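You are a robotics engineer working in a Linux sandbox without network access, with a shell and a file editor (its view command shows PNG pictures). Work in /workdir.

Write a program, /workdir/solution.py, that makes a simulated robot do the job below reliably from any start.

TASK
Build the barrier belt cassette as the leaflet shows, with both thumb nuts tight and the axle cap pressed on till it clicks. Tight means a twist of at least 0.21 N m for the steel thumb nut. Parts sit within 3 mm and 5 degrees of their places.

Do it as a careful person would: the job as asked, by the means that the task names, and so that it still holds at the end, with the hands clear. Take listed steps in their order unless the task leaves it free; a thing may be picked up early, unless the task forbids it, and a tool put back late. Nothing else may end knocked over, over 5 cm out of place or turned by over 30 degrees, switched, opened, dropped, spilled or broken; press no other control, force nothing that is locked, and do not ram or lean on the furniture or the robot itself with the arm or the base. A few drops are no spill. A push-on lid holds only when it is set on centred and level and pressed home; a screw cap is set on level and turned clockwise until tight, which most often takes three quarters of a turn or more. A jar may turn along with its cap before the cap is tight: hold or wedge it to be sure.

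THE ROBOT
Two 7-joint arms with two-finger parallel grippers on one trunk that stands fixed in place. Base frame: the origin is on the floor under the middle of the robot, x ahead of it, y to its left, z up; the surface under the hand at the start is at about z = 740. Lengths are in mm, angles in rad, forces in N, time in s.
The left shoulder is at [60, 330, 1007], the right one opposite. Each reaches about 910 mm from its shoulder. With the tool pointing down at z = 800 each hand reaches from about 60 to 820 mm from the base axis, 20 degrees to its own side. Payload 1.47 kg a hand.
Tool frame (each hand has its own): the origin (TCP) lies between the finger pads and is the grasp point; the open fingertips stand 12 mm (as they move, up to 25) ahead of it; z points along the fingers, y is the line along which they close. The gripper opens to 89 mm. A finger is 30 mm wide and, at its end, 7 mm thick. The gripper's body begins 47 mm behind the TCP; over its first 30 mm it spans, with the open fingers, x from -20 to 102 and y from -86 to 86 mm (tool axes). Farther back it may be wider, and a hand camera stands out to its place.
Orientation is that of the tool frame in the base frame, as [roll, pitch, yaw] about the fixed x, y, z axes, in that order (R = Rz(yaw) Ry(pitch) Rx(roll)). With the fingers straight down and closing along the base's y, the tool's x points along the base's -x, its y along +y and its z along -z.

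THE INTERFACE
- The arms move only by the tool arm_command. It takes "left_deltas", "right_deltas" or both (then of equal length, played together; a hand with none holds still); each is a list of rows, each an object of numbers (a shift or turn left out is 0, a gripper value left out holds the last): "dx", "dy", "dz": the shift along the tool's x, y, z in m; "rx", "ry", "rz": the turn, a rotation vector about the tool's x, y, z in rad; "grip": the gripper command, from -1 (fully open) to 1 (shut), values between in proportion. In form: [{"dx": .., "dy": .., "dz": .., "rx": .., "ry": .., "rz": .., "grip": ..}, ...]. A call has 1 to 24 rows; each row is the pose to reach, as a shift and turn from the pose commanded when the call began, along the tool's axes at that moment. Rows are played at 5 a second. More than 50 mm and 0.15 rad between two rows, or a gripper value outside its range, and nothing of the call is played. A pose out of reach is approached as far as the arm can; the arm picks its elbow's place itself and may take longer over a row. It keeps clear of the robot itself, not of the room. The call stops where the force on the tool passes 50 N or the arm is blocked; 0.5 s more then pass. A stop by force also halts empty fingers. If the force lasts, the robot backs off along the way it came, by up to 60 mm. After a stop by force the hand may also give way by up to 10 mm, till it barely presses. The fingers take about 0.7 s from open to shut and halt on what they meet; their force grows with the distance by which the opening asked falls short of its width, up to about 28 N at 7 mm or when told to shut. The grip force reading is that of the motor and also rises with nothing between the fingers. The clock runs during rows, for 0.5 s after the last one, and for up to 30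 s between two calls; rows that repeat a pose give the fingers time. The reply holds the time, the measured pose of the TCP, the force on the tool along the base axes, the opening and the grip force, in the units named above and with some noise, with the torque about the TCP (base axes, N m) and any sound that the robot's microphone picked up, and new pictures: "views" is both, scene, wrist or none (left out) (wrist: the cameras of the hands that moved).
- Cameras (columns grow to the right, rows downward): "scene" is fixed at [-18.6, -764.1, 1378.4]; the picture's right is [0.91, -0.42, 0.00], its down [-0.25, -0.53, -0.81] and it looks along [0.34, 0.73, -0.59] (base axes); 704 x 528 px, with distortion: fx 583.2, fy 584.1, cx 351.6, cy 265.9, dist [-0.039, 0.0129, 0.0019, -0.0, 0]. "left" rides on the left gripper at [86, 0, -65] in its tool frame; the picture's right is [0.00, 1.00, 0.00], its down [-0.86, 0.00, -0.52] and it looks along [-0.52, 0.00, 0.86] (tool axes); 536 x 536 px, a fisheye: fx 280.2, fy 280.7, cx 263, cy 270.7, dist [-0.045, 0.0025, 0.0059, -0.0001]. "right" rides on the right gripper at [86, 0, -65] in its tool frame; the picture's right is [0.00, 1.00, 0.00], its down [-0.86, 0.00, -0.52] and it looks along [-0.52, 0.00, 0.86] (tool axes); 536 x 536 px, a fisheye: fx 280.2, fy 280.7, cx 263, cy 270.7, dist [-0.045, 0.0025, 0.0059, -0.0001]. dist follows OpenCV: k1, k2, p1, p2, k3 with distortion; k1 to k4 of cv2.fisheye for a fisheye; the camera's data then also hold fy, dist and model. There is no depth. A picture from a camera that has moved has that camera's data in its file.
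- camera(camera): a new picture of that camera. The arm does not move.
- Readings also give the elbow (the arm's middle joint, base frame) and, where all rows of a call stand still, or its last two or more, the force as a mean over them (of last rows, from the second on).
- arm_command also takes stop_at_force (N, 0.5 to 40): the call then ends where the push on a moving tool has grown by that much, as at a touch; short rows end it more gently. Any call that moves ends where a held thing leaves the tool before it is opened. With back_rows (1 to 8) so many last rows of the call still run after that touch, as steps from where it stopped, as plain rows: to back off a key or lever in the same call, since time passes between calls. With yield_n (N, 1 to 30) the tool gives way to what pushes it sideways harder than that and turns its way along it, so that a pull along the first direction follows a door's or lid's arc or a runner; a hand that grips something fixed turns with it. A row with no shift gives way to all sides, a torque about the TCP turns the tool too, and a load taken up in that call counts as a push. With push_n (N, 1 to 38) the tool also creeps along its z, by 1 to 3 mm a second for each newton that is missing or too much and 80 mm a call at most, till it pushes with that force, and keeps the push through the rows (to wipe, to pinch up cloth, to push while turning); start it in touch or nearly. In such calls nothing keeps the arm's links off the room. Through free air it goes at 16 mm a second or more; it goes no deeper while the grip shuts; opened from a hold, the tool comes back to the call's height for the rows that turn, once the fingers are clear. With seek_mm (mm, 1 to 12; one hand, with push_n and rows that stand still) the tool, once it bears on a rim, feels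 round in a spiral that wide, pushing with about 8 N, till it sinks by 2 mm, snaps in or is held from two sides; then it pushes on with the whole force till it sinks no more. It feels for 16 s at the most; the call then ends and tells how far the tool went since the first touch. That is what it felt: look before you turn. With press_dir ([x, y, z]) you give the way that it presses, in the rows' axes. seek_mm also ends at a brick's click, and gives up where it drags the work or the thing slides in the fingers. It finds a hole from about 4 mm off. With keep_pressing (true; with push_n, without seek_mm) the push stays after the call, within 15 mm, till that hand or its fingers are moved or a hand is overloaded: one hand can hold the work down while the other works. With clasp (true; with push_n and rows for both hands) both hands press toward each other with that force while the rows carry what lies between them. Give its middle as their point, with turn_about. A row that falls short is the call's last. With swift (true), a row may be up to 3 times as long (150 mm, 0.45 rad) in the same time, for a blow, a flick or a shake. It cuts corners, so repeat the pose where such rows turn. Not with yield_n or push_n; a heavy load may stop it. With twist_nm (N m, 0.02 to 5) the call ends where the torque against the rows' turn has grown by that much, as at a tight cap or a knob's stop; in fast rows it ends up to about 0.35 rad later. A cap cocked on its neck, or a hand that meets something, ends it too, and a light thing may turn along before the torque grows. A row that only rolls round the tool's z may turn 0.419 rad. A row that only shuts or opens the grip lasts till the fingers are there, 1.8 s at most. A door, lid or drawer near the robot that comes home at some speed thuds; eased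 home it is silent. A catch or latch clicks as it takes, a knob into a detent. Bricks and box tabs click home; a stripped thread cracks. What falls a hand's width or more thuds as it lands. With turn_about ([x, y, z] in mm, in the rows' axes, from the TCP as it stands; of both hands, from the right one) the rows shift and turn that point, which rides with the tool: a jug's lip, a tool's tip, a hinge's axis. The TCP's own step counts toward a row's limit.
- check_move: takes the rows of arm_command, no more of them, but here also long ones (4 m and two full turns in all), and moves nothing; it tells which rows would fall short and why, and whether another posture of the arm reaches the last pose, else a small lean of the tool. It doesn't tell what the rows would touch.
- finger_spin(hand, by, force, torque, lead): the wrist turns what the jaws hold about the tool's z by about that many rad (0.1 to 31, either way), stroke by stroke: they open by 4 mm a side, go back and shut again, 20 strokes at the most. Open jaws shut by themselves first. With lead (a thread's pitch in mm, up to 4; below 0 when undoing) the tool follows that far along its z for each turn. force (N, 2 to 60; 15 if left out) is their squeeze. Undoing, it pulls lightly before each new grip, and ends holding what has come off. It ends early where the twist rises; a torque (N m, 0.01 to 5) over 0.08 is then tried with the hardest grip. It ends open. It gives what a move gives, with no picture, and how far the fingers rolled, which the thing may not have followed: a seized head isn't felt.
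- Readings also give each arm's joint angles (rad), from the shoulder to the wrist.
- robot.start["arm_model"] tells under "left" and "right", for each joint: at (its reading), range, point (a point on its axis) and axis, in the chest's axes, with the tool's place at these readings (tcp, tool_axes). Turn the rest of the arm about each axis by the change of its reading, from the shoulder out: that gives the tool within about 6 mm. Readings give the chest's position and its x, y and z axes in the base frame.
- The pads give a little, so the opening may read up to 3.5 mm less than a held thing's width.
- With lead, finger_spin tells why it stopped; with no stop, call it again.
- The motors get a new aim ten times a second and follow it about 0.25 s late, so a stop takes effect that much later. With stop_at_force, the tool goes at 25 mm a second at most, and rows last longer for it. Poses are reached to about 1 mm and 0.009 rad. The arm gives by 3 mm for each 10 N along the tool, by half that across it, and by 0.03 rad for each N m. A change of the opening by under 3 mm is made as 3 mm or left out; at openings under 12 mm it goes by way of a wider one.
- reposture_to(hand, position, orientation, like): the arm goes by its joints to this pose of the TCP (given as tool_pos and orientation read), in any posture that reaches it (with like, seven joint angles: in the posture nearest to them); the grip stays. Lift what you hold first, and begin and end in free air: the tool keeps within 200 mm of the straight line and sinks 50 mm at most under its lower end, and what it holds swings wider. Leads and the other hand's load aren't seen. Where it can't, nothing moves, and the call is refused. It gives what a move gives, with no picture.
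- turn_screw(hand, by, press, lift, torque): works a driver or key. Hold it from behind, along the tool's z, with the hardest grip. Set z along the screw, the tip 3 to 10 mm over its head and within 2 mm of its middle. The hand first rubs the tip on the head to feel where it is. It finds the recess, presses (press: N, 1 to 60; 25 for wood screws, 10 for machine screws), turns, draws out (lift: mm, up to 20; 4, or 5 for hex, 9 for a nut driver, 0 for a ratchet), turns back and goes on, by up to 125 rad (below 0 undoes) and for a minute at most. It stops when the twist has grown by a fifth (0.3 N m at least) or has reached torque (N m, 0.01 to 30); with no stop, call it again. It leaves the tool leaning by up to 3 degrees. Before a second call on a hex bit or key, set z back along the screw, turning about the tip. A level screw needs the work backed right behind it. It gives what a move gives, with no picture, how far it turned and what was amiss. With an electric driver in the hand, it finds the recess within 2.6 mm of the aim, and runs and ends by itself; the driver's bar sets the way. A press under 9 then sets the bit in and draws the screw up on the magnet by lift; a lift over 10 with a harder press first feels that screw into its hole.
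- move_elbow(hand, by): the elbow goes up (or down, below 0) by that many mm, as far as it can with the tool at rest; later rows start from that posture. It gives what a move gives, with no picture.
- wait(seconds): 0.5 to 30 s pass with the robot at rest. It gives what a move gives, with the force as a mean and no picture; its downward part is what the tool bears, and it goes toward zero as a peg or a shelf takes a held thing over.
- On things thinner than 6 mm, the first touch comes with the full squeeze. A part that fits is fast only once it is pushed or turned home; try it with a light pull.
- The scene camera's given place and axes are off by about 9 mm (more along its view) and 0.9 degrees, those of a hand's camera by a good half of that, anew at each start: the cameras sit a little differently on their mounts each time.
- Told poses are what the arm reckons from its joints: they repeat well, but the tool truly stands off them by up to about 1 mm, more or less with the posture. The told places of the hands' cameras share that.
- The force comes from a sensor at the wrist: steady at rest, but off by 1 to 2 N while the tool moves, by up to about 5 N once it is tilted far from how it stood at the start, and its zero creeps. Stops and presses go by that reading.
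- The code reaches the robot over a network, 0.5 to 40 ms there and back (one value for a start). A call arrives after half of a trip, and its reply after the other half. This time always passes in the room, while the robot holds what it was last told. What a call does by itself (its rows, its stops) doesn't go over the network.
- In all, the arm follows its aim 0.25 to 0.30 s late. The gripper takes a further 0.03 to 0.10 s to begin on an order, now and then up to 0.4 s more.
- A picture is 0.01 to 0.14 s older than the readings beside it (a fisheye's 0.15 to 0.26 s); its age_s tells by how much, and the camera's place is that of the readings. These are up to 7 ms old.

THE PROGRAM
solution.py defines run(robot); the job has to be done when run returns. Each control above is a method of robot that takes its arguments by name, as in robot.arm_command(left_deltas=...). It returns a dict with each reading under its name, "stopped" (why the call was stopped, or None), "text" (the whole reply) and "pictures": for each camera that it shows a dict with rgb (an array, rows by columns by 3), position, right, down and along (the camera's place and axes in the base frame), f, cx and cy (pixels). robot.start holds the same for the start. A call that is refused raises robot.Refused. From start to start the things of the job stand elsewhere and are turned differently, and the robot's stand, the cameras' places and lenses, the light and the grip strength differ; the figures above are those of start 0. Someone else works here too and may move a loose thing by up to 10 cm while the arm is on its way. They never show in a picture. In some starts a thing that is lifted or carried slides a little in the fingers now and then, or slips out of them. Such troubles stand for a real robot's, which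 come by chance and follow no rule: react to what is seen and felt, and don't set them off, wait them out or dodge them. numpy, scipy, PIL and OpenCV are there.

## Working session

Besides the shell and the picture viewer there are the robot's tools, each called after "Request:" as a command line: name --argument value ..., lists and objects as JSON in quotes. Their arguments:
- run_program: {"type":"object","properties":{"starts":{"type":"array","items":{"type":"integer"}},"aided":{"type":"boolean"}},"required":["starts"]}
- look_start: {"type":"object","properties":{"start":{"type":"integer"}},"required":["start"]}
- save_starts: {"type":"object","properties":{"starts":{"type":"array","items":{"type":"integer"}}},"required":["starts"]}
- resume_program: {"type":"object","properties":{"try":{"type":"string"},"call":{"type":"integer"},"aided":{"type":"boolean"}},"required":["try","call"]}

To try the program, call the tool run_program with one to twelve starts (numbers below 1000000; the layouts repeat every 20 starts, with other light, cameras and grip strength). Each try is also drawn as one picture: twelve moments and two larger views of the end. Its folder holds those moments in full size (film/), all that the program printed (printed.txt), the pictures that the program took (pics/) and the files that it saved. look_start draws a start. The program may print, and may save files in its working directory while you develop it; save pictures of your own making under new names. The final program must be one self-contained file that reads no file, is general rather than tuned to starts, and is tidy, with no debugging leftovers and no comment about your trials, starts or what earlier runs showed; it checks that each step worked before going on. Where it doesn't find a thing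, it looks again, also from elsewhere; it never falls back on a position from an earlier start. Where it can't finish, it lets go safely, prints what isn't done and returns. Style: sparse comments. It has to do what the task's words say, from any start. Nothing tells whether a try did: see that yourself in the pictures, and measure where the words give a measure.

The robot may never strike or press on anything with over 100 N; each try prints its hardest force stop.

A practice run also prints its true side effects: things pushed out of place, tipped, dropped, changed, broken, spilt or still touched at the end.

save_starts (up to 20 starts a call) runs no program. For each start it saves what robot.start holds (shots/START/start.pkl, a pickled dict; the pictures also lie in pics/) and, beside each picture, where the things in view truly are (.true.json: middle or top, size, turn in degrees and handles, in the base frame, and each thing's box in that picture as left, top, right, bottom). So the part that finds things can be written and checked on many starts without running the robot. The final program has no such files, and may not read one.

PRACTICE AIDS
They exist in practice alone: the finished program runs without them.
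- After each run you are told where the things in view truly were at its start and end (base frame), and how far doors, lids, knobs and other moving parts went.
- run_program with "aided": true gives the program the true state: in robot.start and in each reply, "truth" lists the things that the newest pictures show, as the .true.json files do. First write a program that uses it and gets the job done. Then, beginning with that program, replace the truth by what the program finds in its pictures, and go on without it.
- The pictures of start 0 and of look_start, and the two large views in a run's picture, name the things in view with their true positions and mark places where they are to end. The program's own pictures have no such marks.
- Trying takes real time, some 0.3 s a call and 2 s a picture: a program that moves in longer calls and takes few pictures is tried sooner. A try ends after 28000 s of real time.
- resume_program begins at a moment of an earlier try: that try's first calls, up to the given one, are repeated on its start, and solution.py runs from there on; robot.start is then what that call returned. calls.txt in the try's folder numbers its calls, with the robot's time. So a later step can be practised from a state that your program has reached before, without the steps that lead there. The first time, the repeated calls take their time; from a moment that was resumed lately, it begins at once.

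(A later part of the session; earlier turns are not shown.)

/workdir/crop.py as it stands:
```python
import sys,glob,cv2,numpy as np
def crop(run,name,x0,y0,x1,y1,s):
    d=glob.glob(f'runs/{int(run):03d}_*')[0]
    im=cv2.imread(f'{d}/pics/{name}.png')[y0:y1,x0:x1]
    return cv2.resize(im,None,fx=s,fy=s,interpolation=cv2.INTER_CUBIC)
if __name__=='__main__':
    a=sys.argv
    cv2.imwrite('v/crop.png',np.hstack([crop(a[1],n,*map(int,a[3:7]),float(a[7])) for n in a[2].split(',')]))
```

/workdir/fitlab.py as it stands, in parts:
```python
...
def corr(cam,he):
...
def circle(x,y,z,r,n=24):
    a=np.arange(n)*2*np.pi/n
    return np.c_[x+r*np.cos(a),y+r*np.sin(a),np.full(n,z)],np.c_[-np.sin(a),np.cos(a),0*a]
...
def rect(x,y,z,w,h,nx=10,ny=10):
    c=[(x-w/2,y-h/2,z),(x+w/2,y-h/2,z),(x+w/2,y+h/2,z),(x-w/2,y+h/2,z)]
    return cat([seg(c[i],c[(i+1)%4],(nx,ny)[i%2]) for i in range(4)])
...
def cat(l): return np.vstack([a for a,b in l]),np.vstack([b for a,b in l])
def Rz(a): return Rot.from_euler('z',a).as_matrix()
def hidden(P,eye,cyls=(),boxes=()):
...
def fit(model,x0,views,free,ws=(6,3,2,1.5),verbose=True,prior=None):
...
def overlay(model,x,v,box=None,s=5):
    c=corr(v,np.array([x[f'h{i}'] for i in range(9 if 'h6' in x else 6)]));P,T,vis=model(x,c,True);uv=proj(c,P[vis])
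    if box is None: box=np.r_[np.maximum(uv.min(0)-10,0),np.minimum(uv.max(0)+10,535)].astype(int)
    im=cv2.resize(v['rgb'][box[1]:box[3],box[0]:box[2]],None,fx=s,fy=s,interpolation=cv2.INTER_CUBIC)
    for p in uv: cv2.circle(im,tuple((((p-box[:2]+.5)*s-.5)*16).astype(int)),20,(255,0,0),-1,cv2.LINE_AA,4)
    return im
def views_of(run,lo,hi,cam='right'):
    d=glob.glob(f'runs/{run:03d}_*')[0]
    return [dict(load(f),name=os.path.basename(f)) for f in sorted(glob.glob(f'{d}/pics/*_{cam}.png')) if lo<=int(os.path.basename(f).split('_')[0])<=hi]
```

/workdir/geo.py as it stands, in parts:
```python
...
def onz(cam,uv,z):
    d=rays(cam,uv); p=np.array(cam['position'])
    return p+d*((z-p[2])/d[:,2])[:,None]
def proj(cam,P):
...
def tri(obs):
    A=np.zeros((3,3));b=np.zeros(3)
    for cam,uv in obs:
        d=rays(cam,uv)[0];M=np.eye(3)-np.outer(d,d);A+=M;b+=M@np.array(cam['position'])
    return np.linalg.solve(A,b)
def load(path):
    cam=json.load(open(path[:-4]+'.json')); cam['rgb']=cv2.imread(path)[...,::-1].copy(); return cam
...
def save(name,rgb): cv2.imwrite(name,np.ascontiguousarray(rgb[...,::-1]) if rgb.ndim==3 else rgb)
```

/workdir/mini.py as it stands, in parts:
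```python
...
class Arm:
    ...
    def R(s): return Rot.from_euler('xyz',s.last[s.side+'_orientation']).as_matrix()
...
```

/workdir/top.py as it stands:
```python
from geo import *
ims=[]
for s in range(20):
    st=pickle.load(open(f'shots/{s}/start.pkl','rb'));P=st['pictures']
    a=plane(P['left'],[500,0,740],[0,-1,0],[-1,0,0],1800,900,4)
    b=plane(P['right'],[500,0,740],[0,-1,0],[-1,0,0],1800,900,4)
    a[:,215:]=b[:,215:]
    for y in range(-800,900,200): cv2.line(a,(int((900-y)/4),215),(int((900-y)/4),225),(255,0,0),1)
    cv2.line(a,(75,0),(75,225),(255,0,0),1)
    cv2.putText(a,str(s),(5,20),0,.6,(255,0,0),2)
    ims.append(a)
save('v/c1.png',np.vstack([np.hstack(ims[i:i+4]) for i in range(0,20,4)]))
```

View /workdir/v/sheet.png

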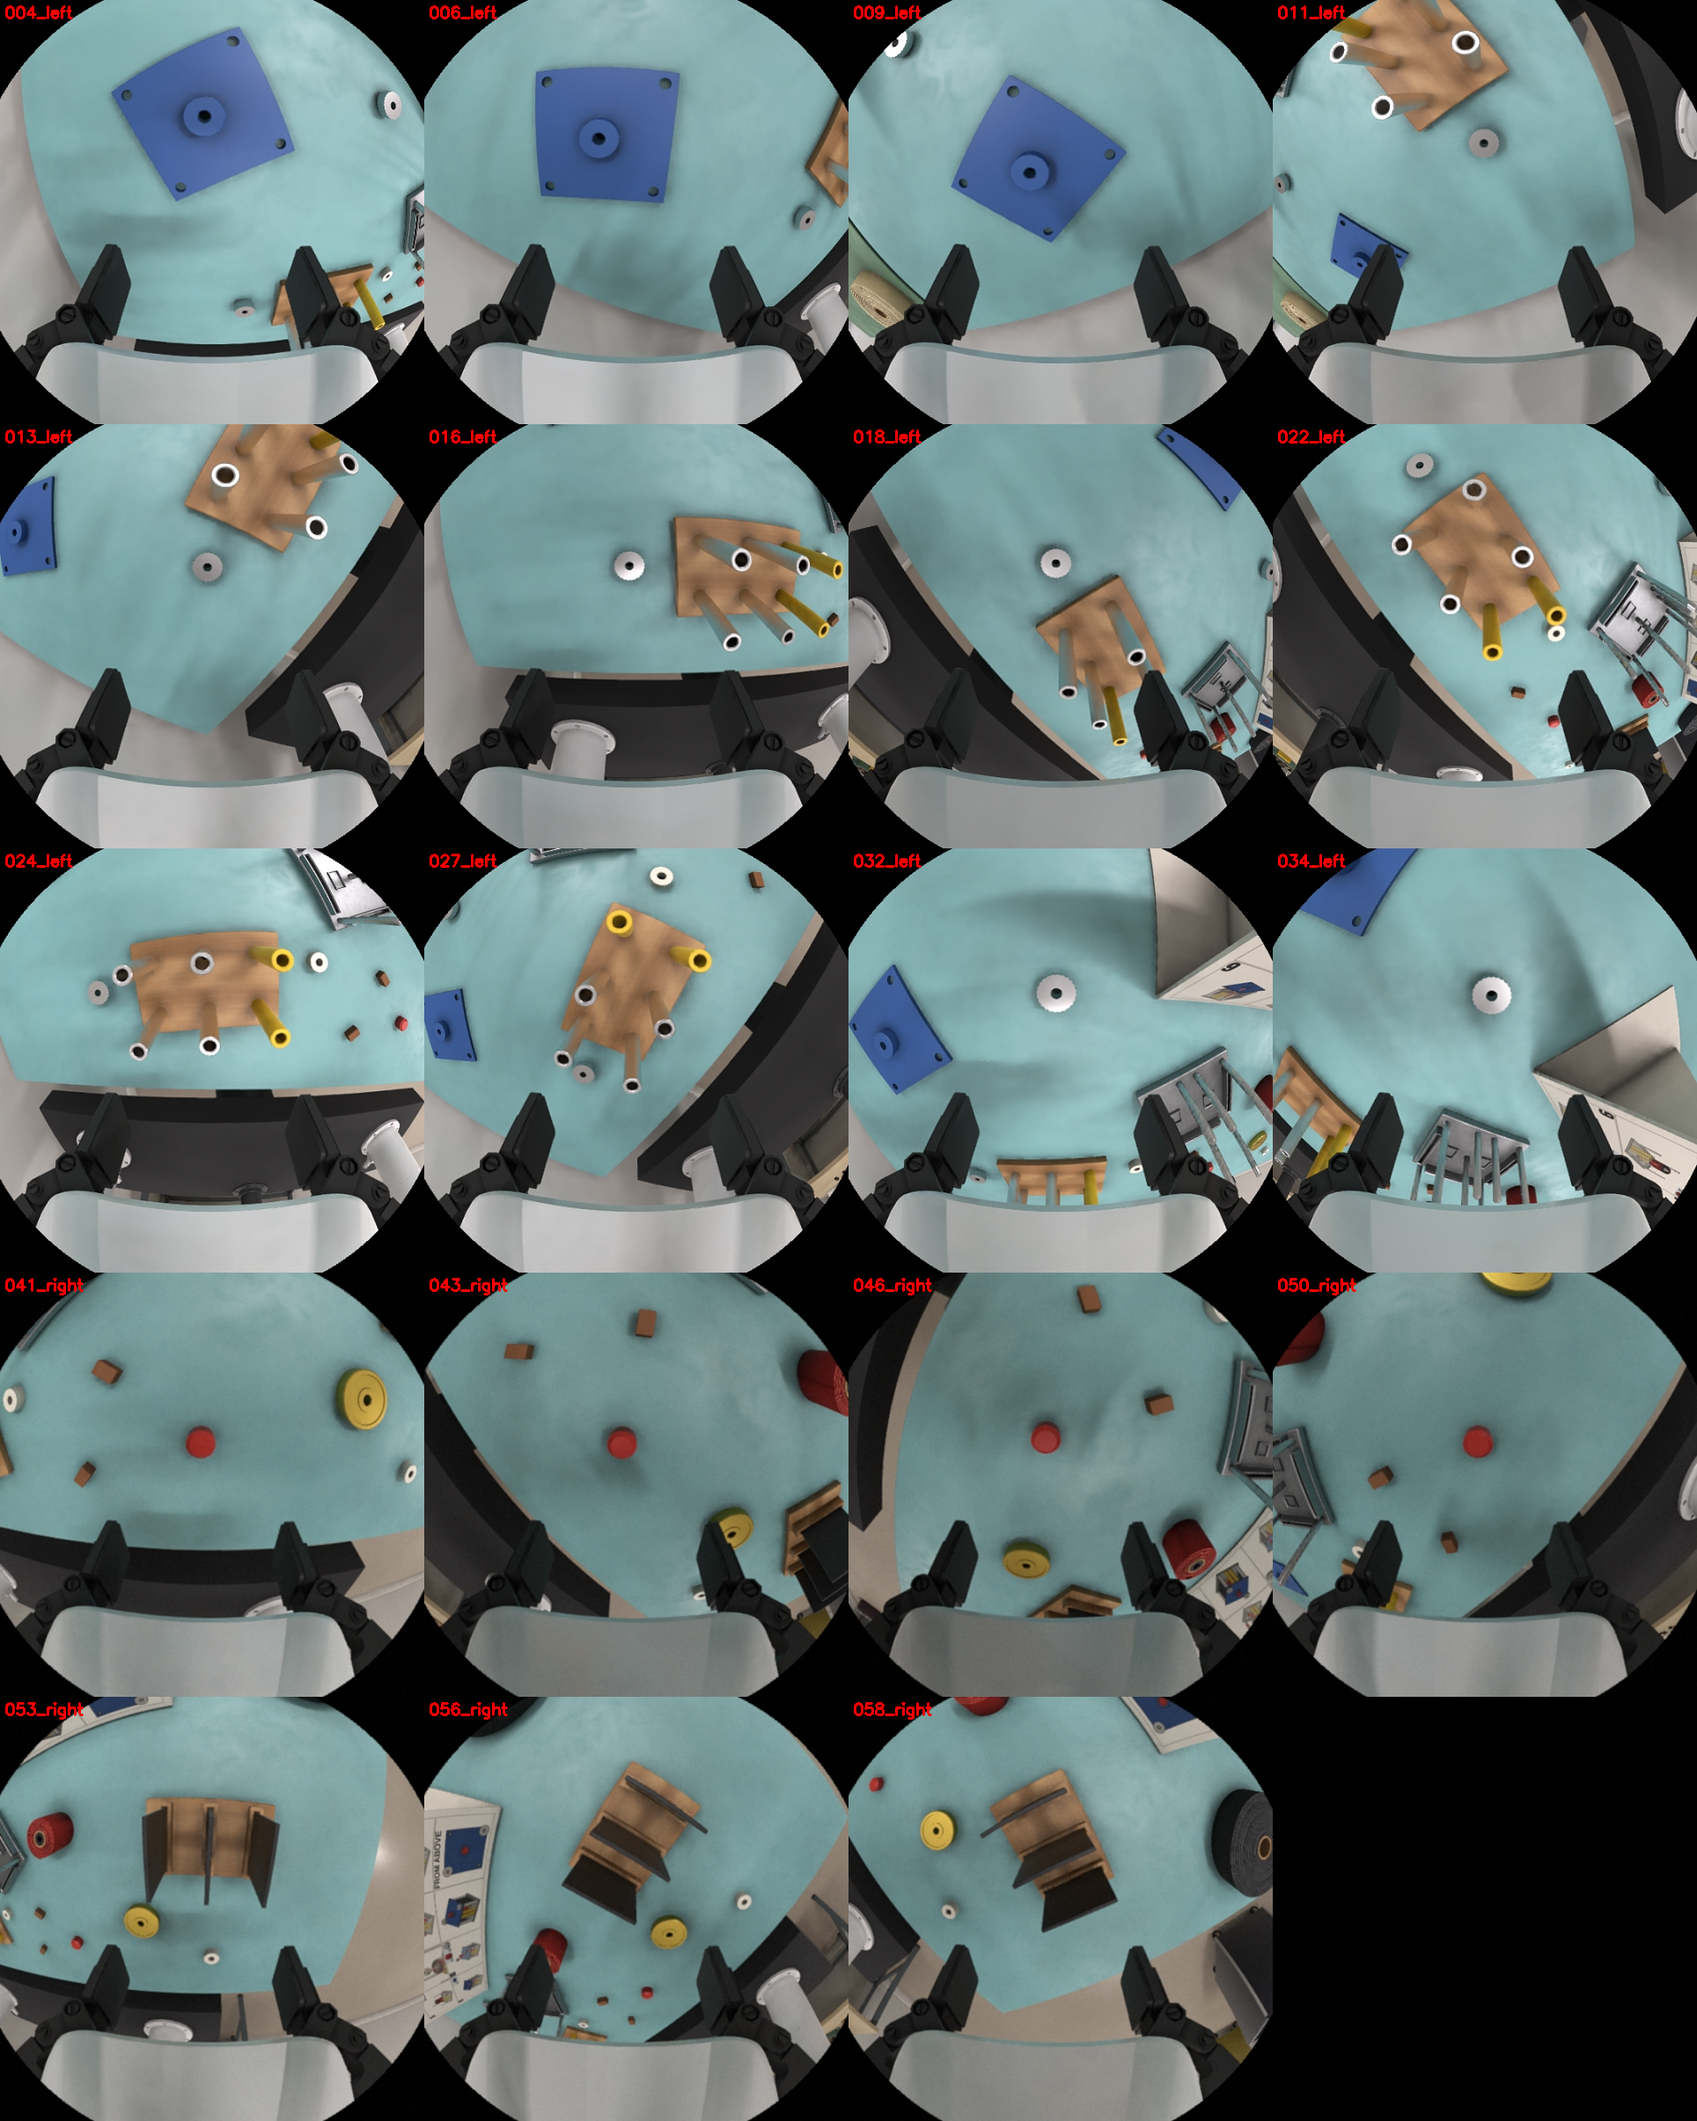

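```bash
cd /workdir && python3 crop.py 6 004_left 130 20 400 270 4 && cp v/crop.png v/c1.png && python3 - <<'EOF'
import cv2,numpy as np
from crop import crop
a=[crop(6,'032_left',222,143,302,223,8),crop(6,'004_left',452,92,532,172,8),crop(6,'013_left',243,25,323,105,8),crop(6,'027_left',205,52,285,132,8)]
b=[crop(6,'041_right',213,173,293,253,8),crop(6,'056_right',0,0,80,80,8),crop(6,'024_left',215,105,295,185,8),crop(6,'011_left',225,140,305,220,8)]
cv2.imwrite('v/c2.png',np.vstack([np.hstack(a),np.hstack(b)]))
EOF
```

```text
(no output)
```

View /workdir/v/c2.png

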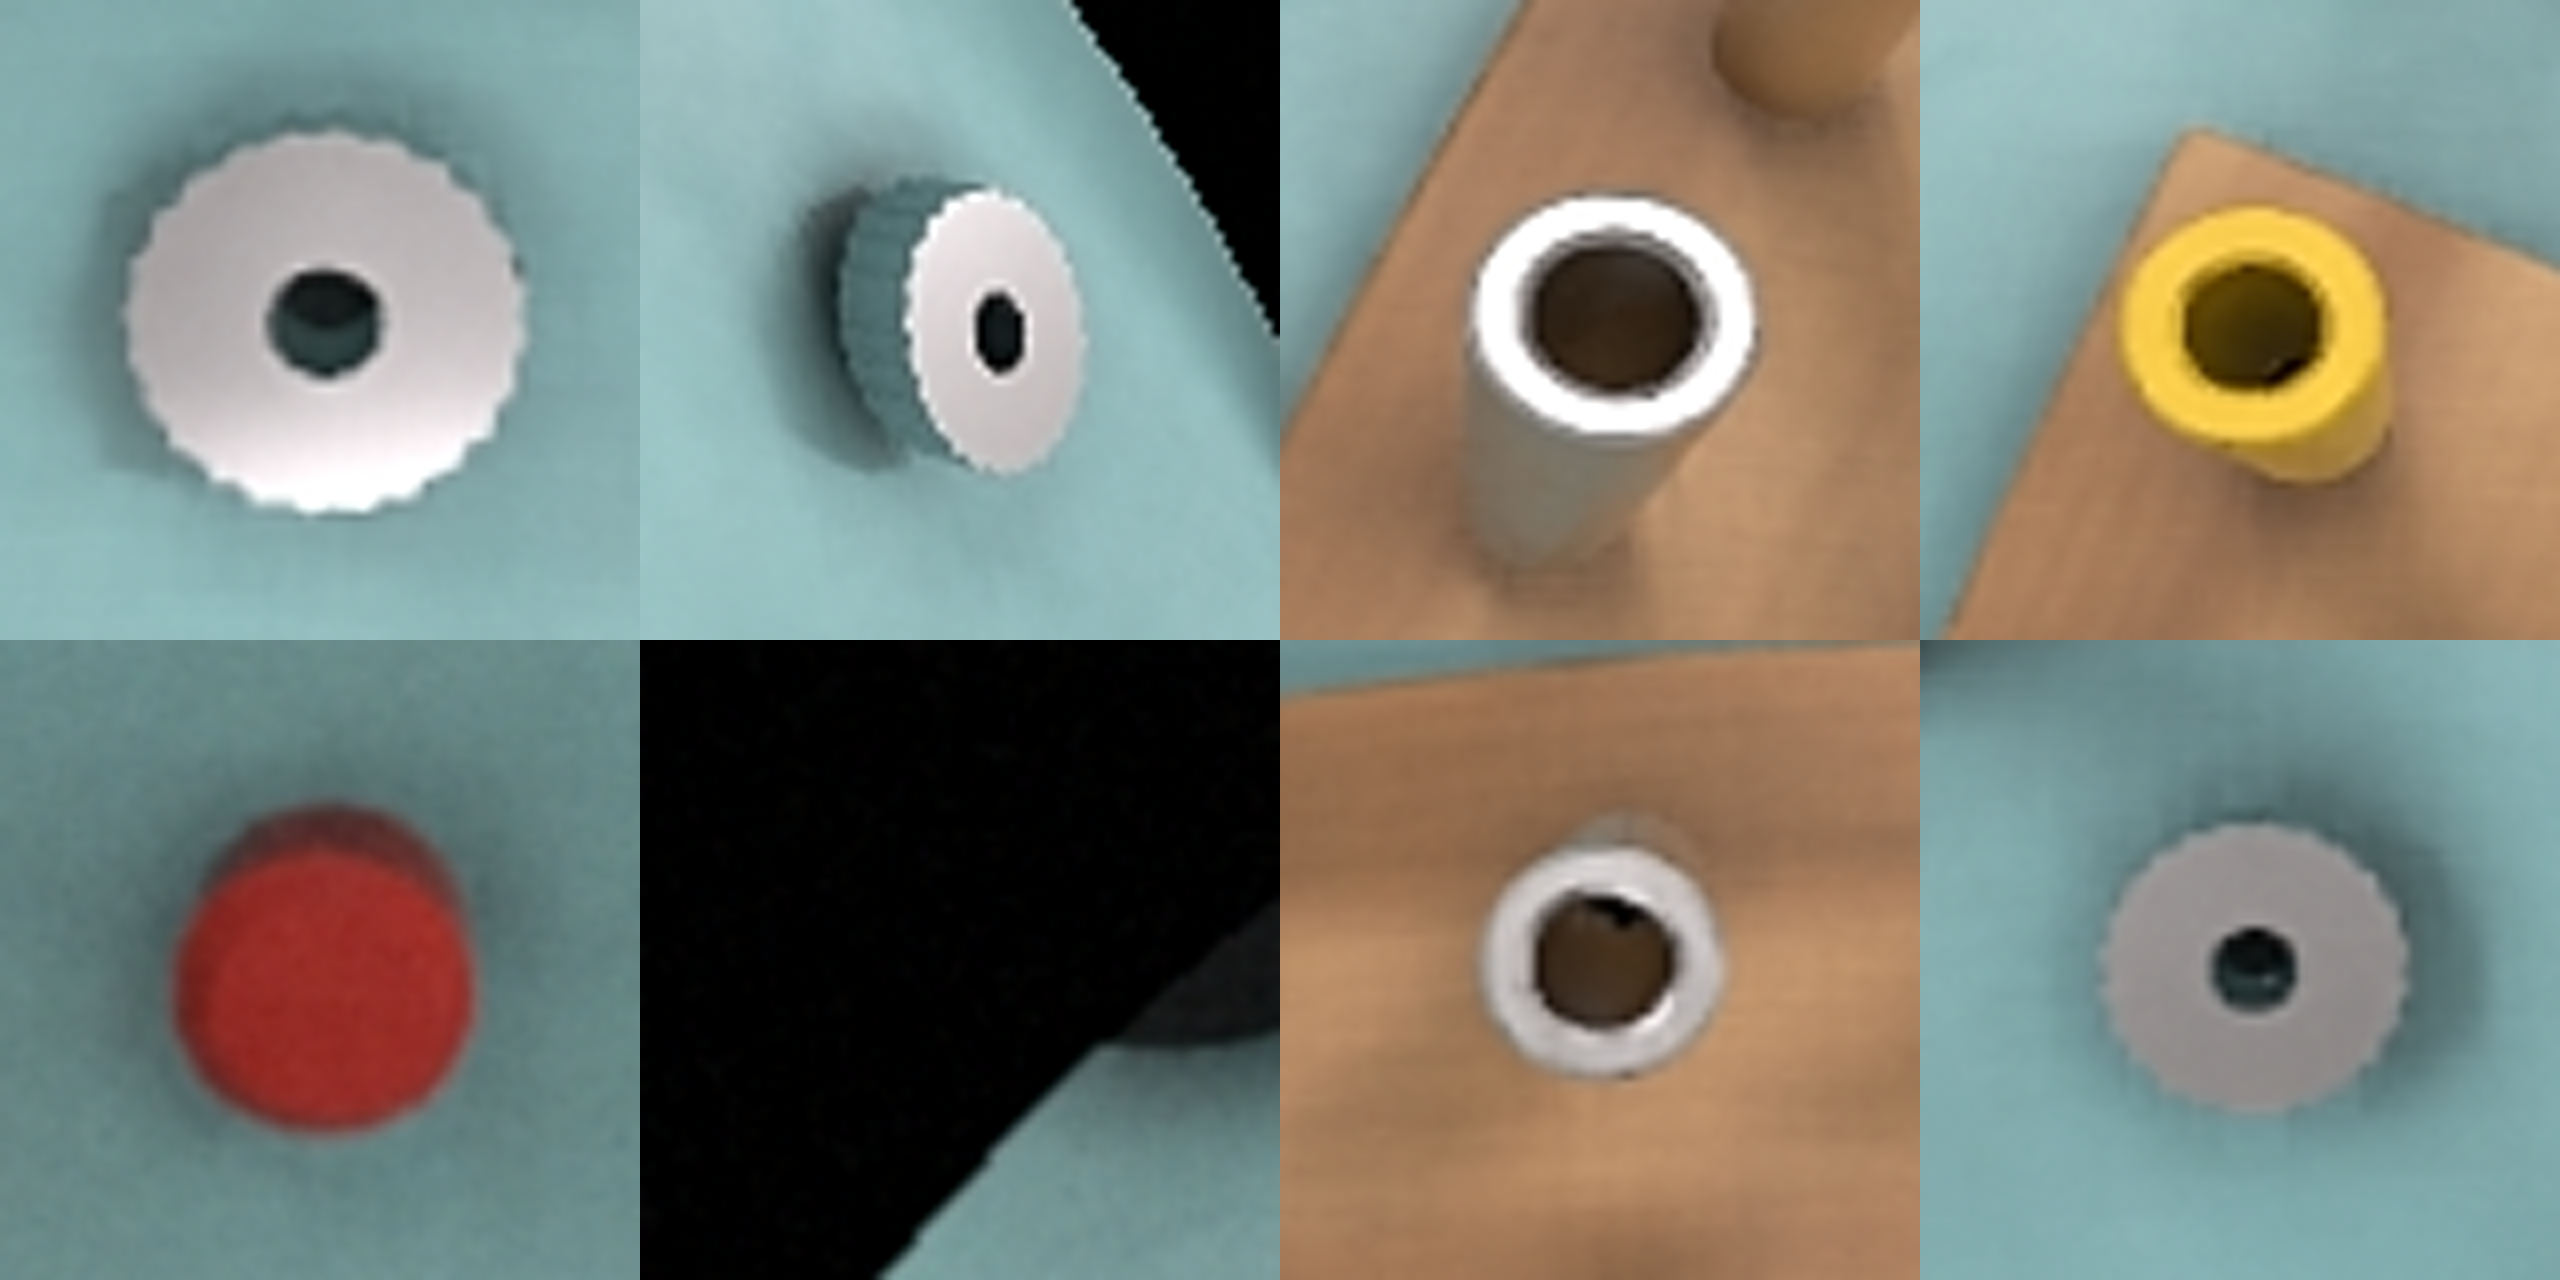

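View /workdir/v/c1.png

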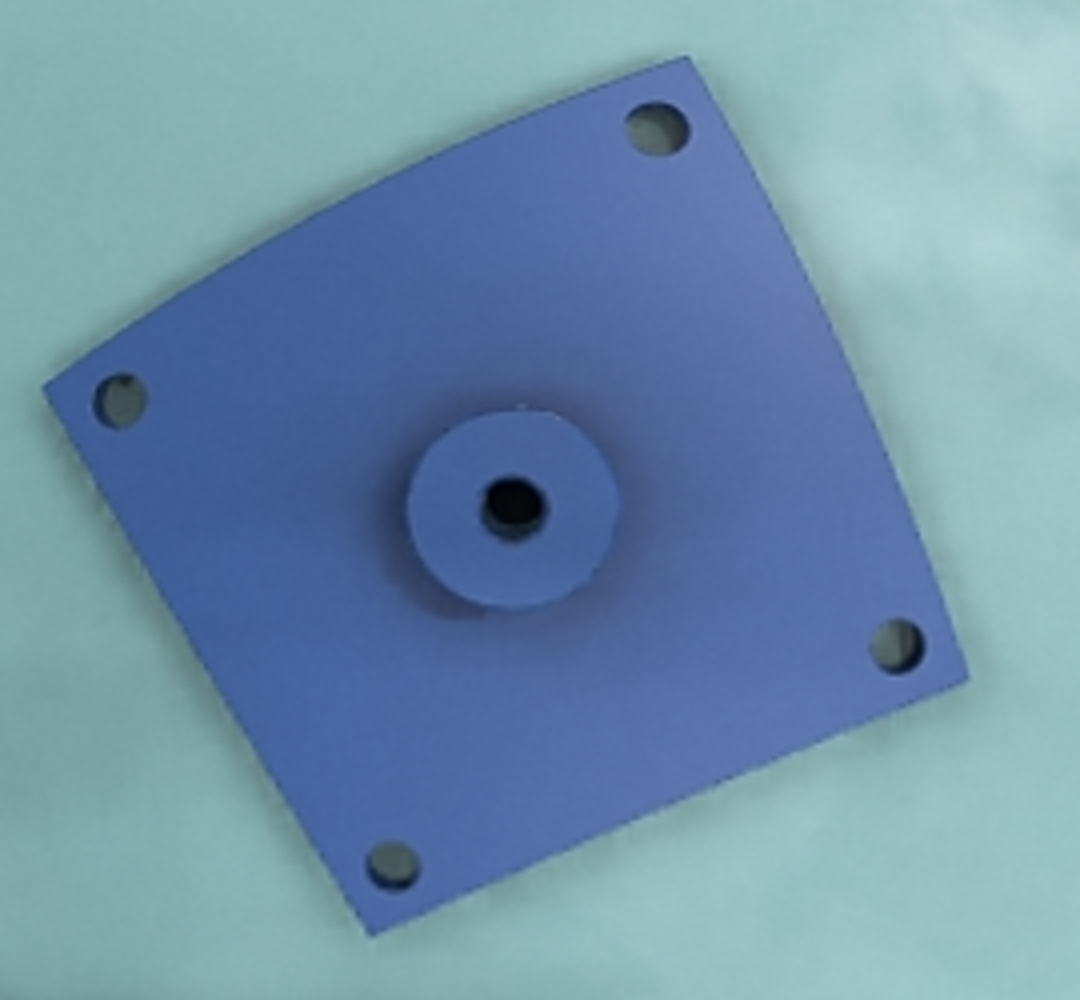

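```bash
cd /workdir && cat > m4.py <<'EOF'
from fitlab import *
V=views_of(6,4,40,'left')
N={v['name'][:3]:v for v in V}
s=536/431.25
print('holes',[onz(N['004'],np.array(p)/4+[130,20]-.4,745).round(1) for p in [(657,128),(120,402),(393,865),(897,647)]])
print('boss',tri([(N['004'],np.array([513,508])/4+[130,20]-.4),(N['006'],np.array([609-431.25,141])*s),(N['009'],np.array([1047-862.5,176])*s)]))
print('nut',tri([(N['032'],np.array([325,322])/8+[222,143]-.44),(N['004'],np.array([997-640,332])/8+[452,92]-.44)]))
print('nut',tri([(N['011'],np.array([2253-1920,968-640])/8+[225,140]-.44),(N['022'],np.array([1443-1293.75,473-431.25])*s)]))
EOF
python3 m4.py
```

```text
holes [array([[699.1, 273.5, 745. ]]), array([[656.4, 359.3, 745. ]]), array([[571.3, 317.3, 745. ]]), array([[612.7, 231.5, 745. ]])]
boss [631.83897584 296.49104819 734.22439701]
nut [673.76961393 109.98802184 752.38436849]
nut [380.35039374 240.67535774 747.18659835]
```

```bash
cd /workdir && cat > m4.py <<'EOF'
from fitlab import *
V=views_of(6,4,40,'left')
N={v['name'][:3]:v for v in V}
tubes=[(348,164),(354,110),(408,170),(413,115),(359,55),(418,60)]
s=536/431.25
# initial he from clicks
pts=[('004',np.array([513,508])/4+[130,20]-.4,0),('006',np.array([609-431.25,141])*s,0),('009',np.array([1047-862.5,176])*s,0),
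('032',np.array([325,322])/8+[222,143]-.44,1),('004',np.array([997-640,332])/8+[452,92]-.44,1),('034',np.array([1516-1293.75,1012-862.5])*s,1),
('011',np.array([2253-1920,968-640])/8+[225,140]-.44,2),('022',np.array([1443-1293.75,473-431.25])*s,2),('016',np.array([639-431.25,575-431.25])*s,2),('018',np.array([1073-862.5,573-431.25])*s,2),('013',np.array([210,576-431.25])*s,2)]
def r(p):
    P=p[6:].reshape(3,3)
    return np.concatenate([proj(corr(N[n],p[:6]),P[i])-uv for n,uv,i in pts]+[[.1*(P[2,2]-752),.1*(P[1,2]-752)],p[:3]/20])
o=least_squares(r,np.r_[np.zeros(6),632,296,760,673,110,752,380,240,752]);print(o.x.round(3),o.fun.round(1))
he=o.x[:6];P=o.x[6:].reshape(3,3)
def model(x,c,vis):
    l=[];R=Rz(x['lyaw']);o=np.array([x['lx'],x['ly'],0])
    ll=[rect(0,0,x['lz'],x['lw'],x['lw'],14,14),circle(0,0,x['bz'],x['br']),circle(0,0,x['bz'],x['bi'],12)]+[circle(a*x['c'],b*x['c'],x['lz'],x['hr'],12) for a in (-1,1) for b in (-1,1)]
    p,t=cat(ll);l=[(p@R.T+o,t@R.T)]
    for k in 'ab': l+=[circle(x[k+'x'],x[k+'y'],x['nz'],x['nr']),circle(x[k+'x'],x[k+'y'],x['nz'],x['ni'],12)]
    for i in range(6):
        k='p' if i<4 else 'r'
        l+=[circle(x[f'tx{i}'],x[f'ty{i}'],x[k+'z'],x[k+'r'],16),circle(x[f'tx{i}'],x[f'ty{i}'],x[k+'z'],x[k+'i'],12)]
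    p,t=cat(l)
    if not vis: return p,t,None
    e=c['position']-p
    return p,t,~hidden(p,c['position'],[(a,b,9,740,836) for a,b in tubes])&(e[:,2]>.55*np.linalg.norm(e,axis=1))
x=dict(lx=P[0,0],ly=P[0,1],lyaw=np.radians(26.3),lz=745,lw=118,bz=P[0,2],br=15,bi=4.5,c=49,hr=4.6,ax=P[1,0],ay=P[1,1],bx=P[2,0],by=P[2,1],nz=752,nr=15,ni=4.4,pz=845.5,pr=8,pi=5,rz=840,rr=8.5,ri=4.6,**{f'h{i}':he[i] for i in range(6)})
for i,t in enumerate(tubes): x[f'tx{i}'],x[f'ty{i}']=t
x=fit(model,x,V,[k for k in x if k not in ('rz',)],(6,4,3,2,1.5,1))
json.dump(x,open('m4.json','w'))
save('v/c1.png',np.hstack([overlay(model,x,N[n],np.array([100,0,440,320]),s=3) for n in ('004','024')]))
EOF
python3 m4.py
```

```text
[-2.46200e+00  9.50400e+00  6.27100e+00  2.70000e-02  1.20000e-02
 -6.00000e-03  6.27947e+02  2.96564e+02  7.58105e+02  6.68171e+02
  1.11129e+02  7.53990e+02  3.79717e+02  2.40277e+02  7.49576e+02] [-0.   0.2 -0.3 -0.  -0.  -0.2  0.1  0.1 -0.   0.   0.1 -0.1 -0.5  0.1
 -0.1 -0.   0.3 -0.1 -0.1 -0.4  0.4  0.4 -0.2  0.2 -0.1  0.5  0.3]
6 1882 med 0.47
4 2137 med 0.288
3 2143 med 0.232
2 2147 med 0.206
1.5 2146 med 0.206
1 2137 med 0.204
{'lx': 629.09, 'ly': 296.43, 'lyaw': 0.46, 'lz': 746.23, 'lw': 120.07, 'bz': 759.64, 'br': 15.67, 'bi': 4.85, 'c': 48.98, 'hr': 4.92, 'ax': 669.04, 'ay': 110.86, 'bx': 379.69, 'by': 240.34, 'nz': 756.48, 'nr': 14.6, 'ni': 4.07, 'pz': 844.82, 'pr': 4.63, 'pi': 4.63, 'rr': 8.28, 'ri': 4.53, 'h0': 0.59, 'h1': 6.45, 'h2': -2.44, 'h3': -0.0054, 'h4': -0.0034, 'h5': -0.0105, 'tx0': 348.85, 'ty0': 164.6, 'tx1': 353.92, 'ty1': 109.63, 'tx2': 408.7, 'ty2': 170.28, 'tx3': 413.87, 'ty3': 115.4, 'tx4': 359.29, 'ty4': 54.93, 'tx5': 418.99, 'ty5': 60.59}
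```

View /workdir/v/c1.png

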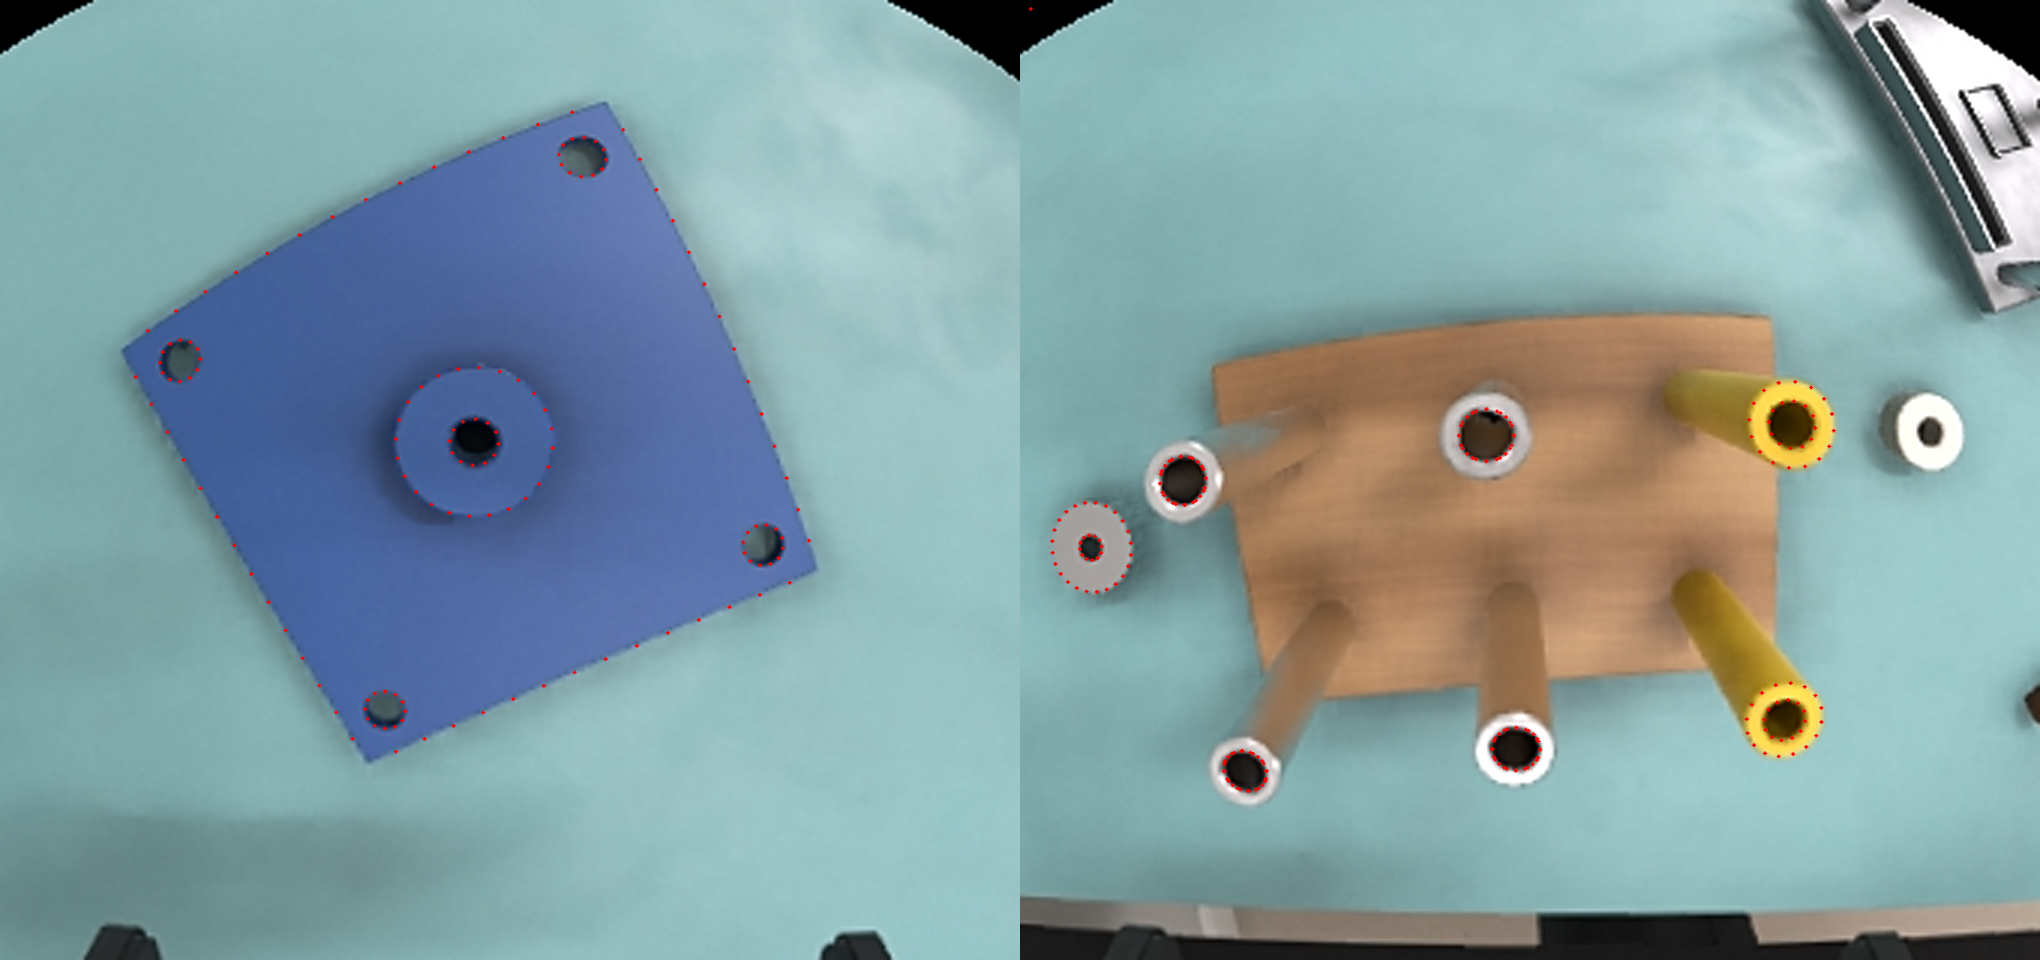

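```bash
cd /workdir && cat > m5.py <<'EOF'
from fitlab import *
V=views_of(6,41,60,'right')
N={v['name'][:3]:v for v in V}
s=536/431.25
C=[('041',204,1468,0),('043',632,1468,0),('046',1062,1462,0),('050',1502,1466,0),('058',891,1813,0),('041',373,1423,1),('046',1043,1590,1),('053',143,1955,1),('056',680,1967,1),('058',952,1861,1),('053',214,1991,2),('056',756,1934,2),('058',964,1943,2)]
pts=[(n,np.array([u%431.25,v%431.25])*s,i) for n,u,v,i in C]
def r(p):
    P=p[6:].reshape(3,3)
    return np.concatenate([proj(corr(N[n],p[:6]),P[i])-uv for n,uv,i in pts]+[[1*(P[2,2]-754),1*(P[1,2]-754)],p[:3]/20])
o=least_squares(r,np.r_[np.zeros(6),360,-200,760,406,-338,754,340,-439,754]);print(o.x.round(3),o.fun.round(1))
he=o.x[:6];P=o.x[6:].reshape(3,3)
def model(x,c,vis):
    l=[circle(x['cx'],x['cy'],x['cz'],x['cr']),circle(x['dx'],x['dy'],x['dz'],x['dr'],40),circle(x['dx'],x['dy'],x['dz'],4.55,12),circle(x['bx'],x['by'],754,11.86),circle(x['bx'],x['by'],754,4.4,12),
       circle(x['sx'],x['sy'],x['sz'],x['sr'],40),circle(x['sx'],x['sy'],x['sz'],x['si'],12)]
    for i in range(3):
        p,t=rect(0,0,x['pz'],x['pl'],x['pw'],12,1);R=Rz(x[f'pa{i}']);l.append((p@R.T+[x[f'px{i}'],x[f'py{i}'],0],t@R.T))
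    p,t=cat(l)
    if not vis: return p,t,None
    e=c['position']-p
    return p,t,(e[:,2]>.55*np.linalg.norm(e,axis=1))
x=dict(cx=P[0,0],cy=P[0,1],cz=P[0,2],cr=10,dx=P[1,0],dy=P[1,1],dz=753.5,dr=26.5,bx=P[2,0],by=P[2,1],sx=554,sy=-224,sz=790,sr=28,si=4.5,pz=844,pl=74,pw=4,**{f'h{i}':he[i] for i in range(6)})
for i,t in enumerate([(527,-386),(524,-436),(522,-486)]): x[f'px{i}'],x[f'py{i}']=t;x[f'pa{i}']=np.radians(-3)
x=fit(model,x,V,[k for k in x if k not in ('pw','si','sr')],(3,2))
x=fit(model,x,V,[k for k in x if k not in ()],(2,1.5,1))
json.dump(x,open('m5.json','w'))
save('v/c1.png',np.hstack([overlay(model,x,N[n],np.array([20,60,400,320]),s=3) for n in ('053','056')]))
EOF
python3 m5.py
```

```text
[ 6.52600e+00  3.75800e+00 -1.34610e+01 -4.00000e-03 -7.00000e-03
 -2.00000e-03  3.56299e+02 -2.00837e+02  7.50319e+02  4.05546e+02
 -3.37451e+02  7.53929e+02  3.38689e+02 -4.38644e+02  7.54035e+02] [ 0.  -0.7 -0.2 -0.3 -0.   0.1  0.3  0.1 -0.8  0.8 -0.7  0.6 -0.2  1.1
  0.2 -0.4  0.  -0.1  0.2 -0.7  0.4 -0.1  0.3  0.5  0.2 -0.5  0.  -0.1
  0.3  0.2 -0.7]
3 845 med 0.312
2 820 med 0.225
{'cx': 356.59, 'cy': -200.46, 'cz': 753.61, 'cr': 10.96, 'dx': 405.33, 'dy': -337.89, 'dz': 754.07, 'dr': 26.26, 'bx': 338.79, 'by': -439.42, 'sx': 554.5, 'sy': -223.61, 'sz': 788.78, 'pz': 844.65, 'pl': 73.65, 'h0': 5.45, 'h1': 3.61, 'h2': -12.55, 'h3': -0.0036, 'h4': -0.0025, 'h5': 0.0016, 'px0': 526.25, 'py0': -385.68, 'pa0': -0.06, 'px1': 515.89, 'py1': -434.82, 'pa1': -0.06, 'px2': 520.97, 'py2': -485.13, 'pa2': -0.06}
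2 820 med 0.192
1.5 803 med 0.192
1 760 med 0.184
{'cx': 356.6, 'cy': -200.49, 'cz': 753.95, 'cr': 10.96, 'dx': 405.32, 'dy': -337.93, 'dz': 754.39, 'dr': 26.27, 'bx': 338.55, 'by': -439.48, 'sx': 552.99, 'sy': -224.99, 'sz': 789.67, 'sr': 26.54, 'si': 3.96, 'pz': 844.74, 'pl': 73.58, 'pw': 3.5, 'h0': 5.48, 'h1': 3.86, 'h2': -12.8, 'h3': -0.0033, 'h4': -0.0025, 'h5': 0.0014, 'px0': 526.5, 'py0': -385.54, 'pa0': -0.06, 'px1': 438.56, 'py1': -430.34, 'pa1': -0.06, 'px2': 520.87, 'py2': -485.3, 'pa2': -0.06}
```

View /workdir/v/c1.png

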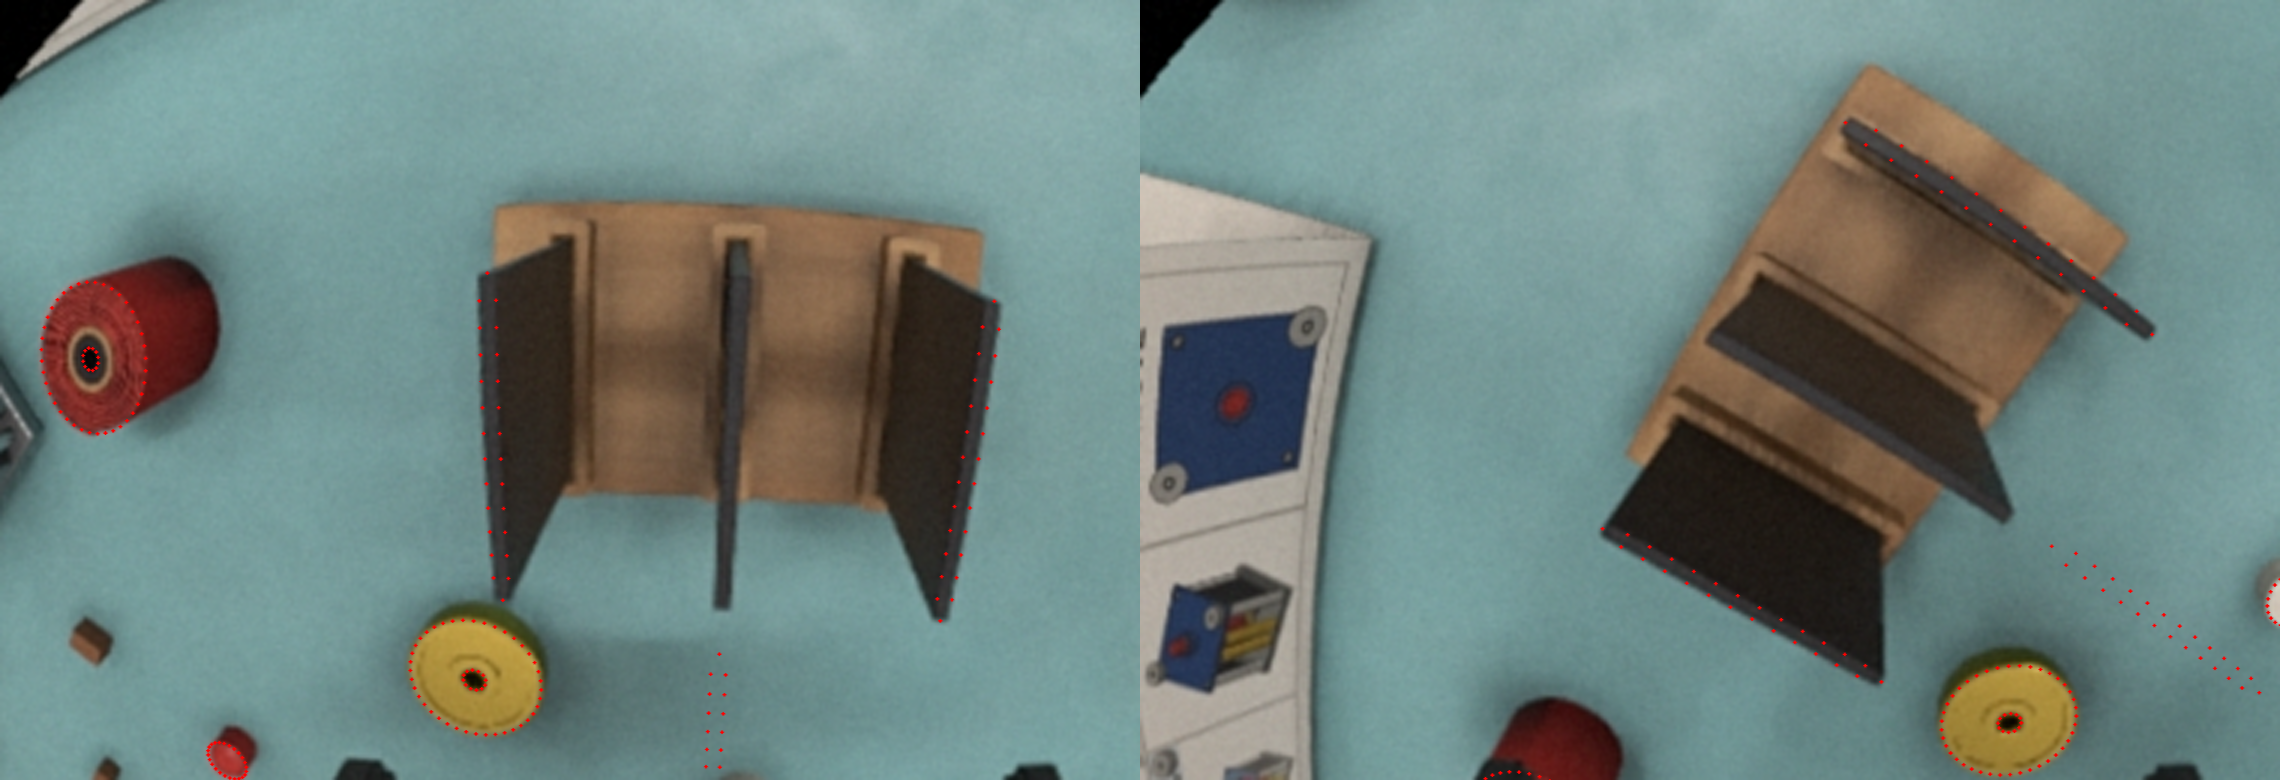

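```bash
cd /workdir && python3 - <<'EOF'
import json,glob,numpy as np
T={}
for s in range(20):
    th={}
    for f in glob.glob(f'shots/{s}/pics/*.true.json'):
        for t in json.load(open(f))['things']: th[(t['name'],tuple(t['centre']))]=t
    T[s]=list(th.values())
    b=[t for t in T[s] if 'base' in t['name']][0]
    near=[(t['name'].split()[-1],int(min(np.hypot(t['centre'][0]-60,t['centre'][1]-y) for y in(330,-330))),t['centre'][:2]) for t in T[s]]
    near.sort(key=lambda a:a[1])
    print(s,len(T[s]),'base',b['centre'][:2],b['yaw'],[n for n in near if n[1]<260],near[-1])
json.dump(T,open('truth20.json','w'))
from geo import *
c=load('start0/pics/000_scene.png');print(onz(c,[[87,345],[250,490]],740))
print(open('runs/006_start17/pics/004_left.json').read())
EOF
python3 top.py
```

```text
0 16 base [385.0, 31.0] 91.0 [('pillar', 225, [272.0, 254.0]), ('roller', 230, [252.0, 203.0]), ('pillar', 234, [293.0, 305.0])] ('bush', 528, [516.0, 63.0])
1 16 base [504.0, 40.0] -166.0 [('bush', 179, [239.0, -336.0]), ('pillar', 215, [270.0, 281.0]), ('pillar', 221, [256.0, 227.0]), ('roller', 240, [243.0, 174.0]), ('pad', 253, [308.0, -381.0])] ('base', 530, [504.0, 40.0])
2 16 base [343.0, -160.0] -63.0 [('drum', 212, [271.0, -351.0]), ('pad', 253, [310.0, -286.0])] ('panel', 453, [462.0, -540.0])
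3 16 base [548.0, 37.0] -170.0 [] ('spool', 617, [671.0, -239.0])
4 16 base [356.0, 41.0] -88.0 [('pillar', 209, [260.0, 267.0]), ('pillar', 233, [261.0, 212.0])] ('bush', 576, [551.0, -28.0])
5 16 base [362.0, -212.0] 83.0 [] ('drum', 588, [570.0, -37.0])
6 16 base [302.0, -49.0] 173.0 [('pillar', 220, [261.0, 240.0]), ('pillar', 238, [250.0, 186.0])] ('bush', 552, [607.0, -410.0])
7 16 base [400.0, 108.0] 88.0 [('pillar', 254, [310.0, 281.0]), ('pillar', 258, [318.0, 336.0])] ('bush', 575, [560.0, 45.0])
8 16 base [498.0, 49.0] 82.0 [] ('drum', 622, [622.0, 63.0])
9 16 base [522.0, -113.0] 88.0 [('drum', 252, [297.0, -244.0])] ('base', 510, [522.0, -113.0])
10 16 base [388.0, 0.0] -89.0 [('pad', 181, [236.0, -286.0]), ('pillar', 205, [249.0, 249.0]), ('pillar', 242, [262.0, 196.0]), ('pillar', 255, [307.0, 264.0])] ('bush', 550, [503.0, 3.0])
11 16 base [469.0, -107.0] -150.0 [] ('spool', 625, [650.0, -121.0])
12 16 base [449.0, -19.0] -167.0 [] ('bush', 688, [677.0, -25.0])
13 16 base [413.0, -92.0] 117.0 [] ('bush', 589, [608.0, -113.0])
14 16 base [323.0, -75.0] -171.0 [('pad', 237, [293.0, -284.0])] ('bush', 579, [566.0, -47.0])
15 16 base [483.0, -117.0] 91.0 [] ('pad', 660, [719.0, -379.0])
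16 16 base [380.0, -125.0] -103.0 [('bush', 187, [247.0, -323.0]), ('pad', 220, [259.0, -425.0]), ('pillar', 244, [266.0, 198.0])] ('bush', 532, [522.0, -65.0])
17 16 base [543.0, -56.0] 121.0 [] ('base', 555, [543.0, -56.0])
18 16 base [516.0, -51.0] 82.0 [('pillar', 254, [314.0, 313.0])] ('base', 534, [516.0, -51.0])
19 16 base [453.0, -49.0] 88.0 [] ('bush', 487, [547.0, -329.0])
[[-117.76051478   17.18692226  740.        ]
 [  42.50140744 -336.53328355  740.        ]]
{"position": [651.5, 292.2, 924.3], "right": [-0.0019, -1.0, -0.0013], "down": [-0.8548, 0.0009, 0.5189], "along": [-0.5189, 0.0021, -0.8548], "f": 280.2, "cx": 263.0, "cy": 270.7, "fy": 280.7, "dist": [-0.045, 0.0025, 0.0059, -0.0001], "model": "fisheye", "age_s": 0.208}
```

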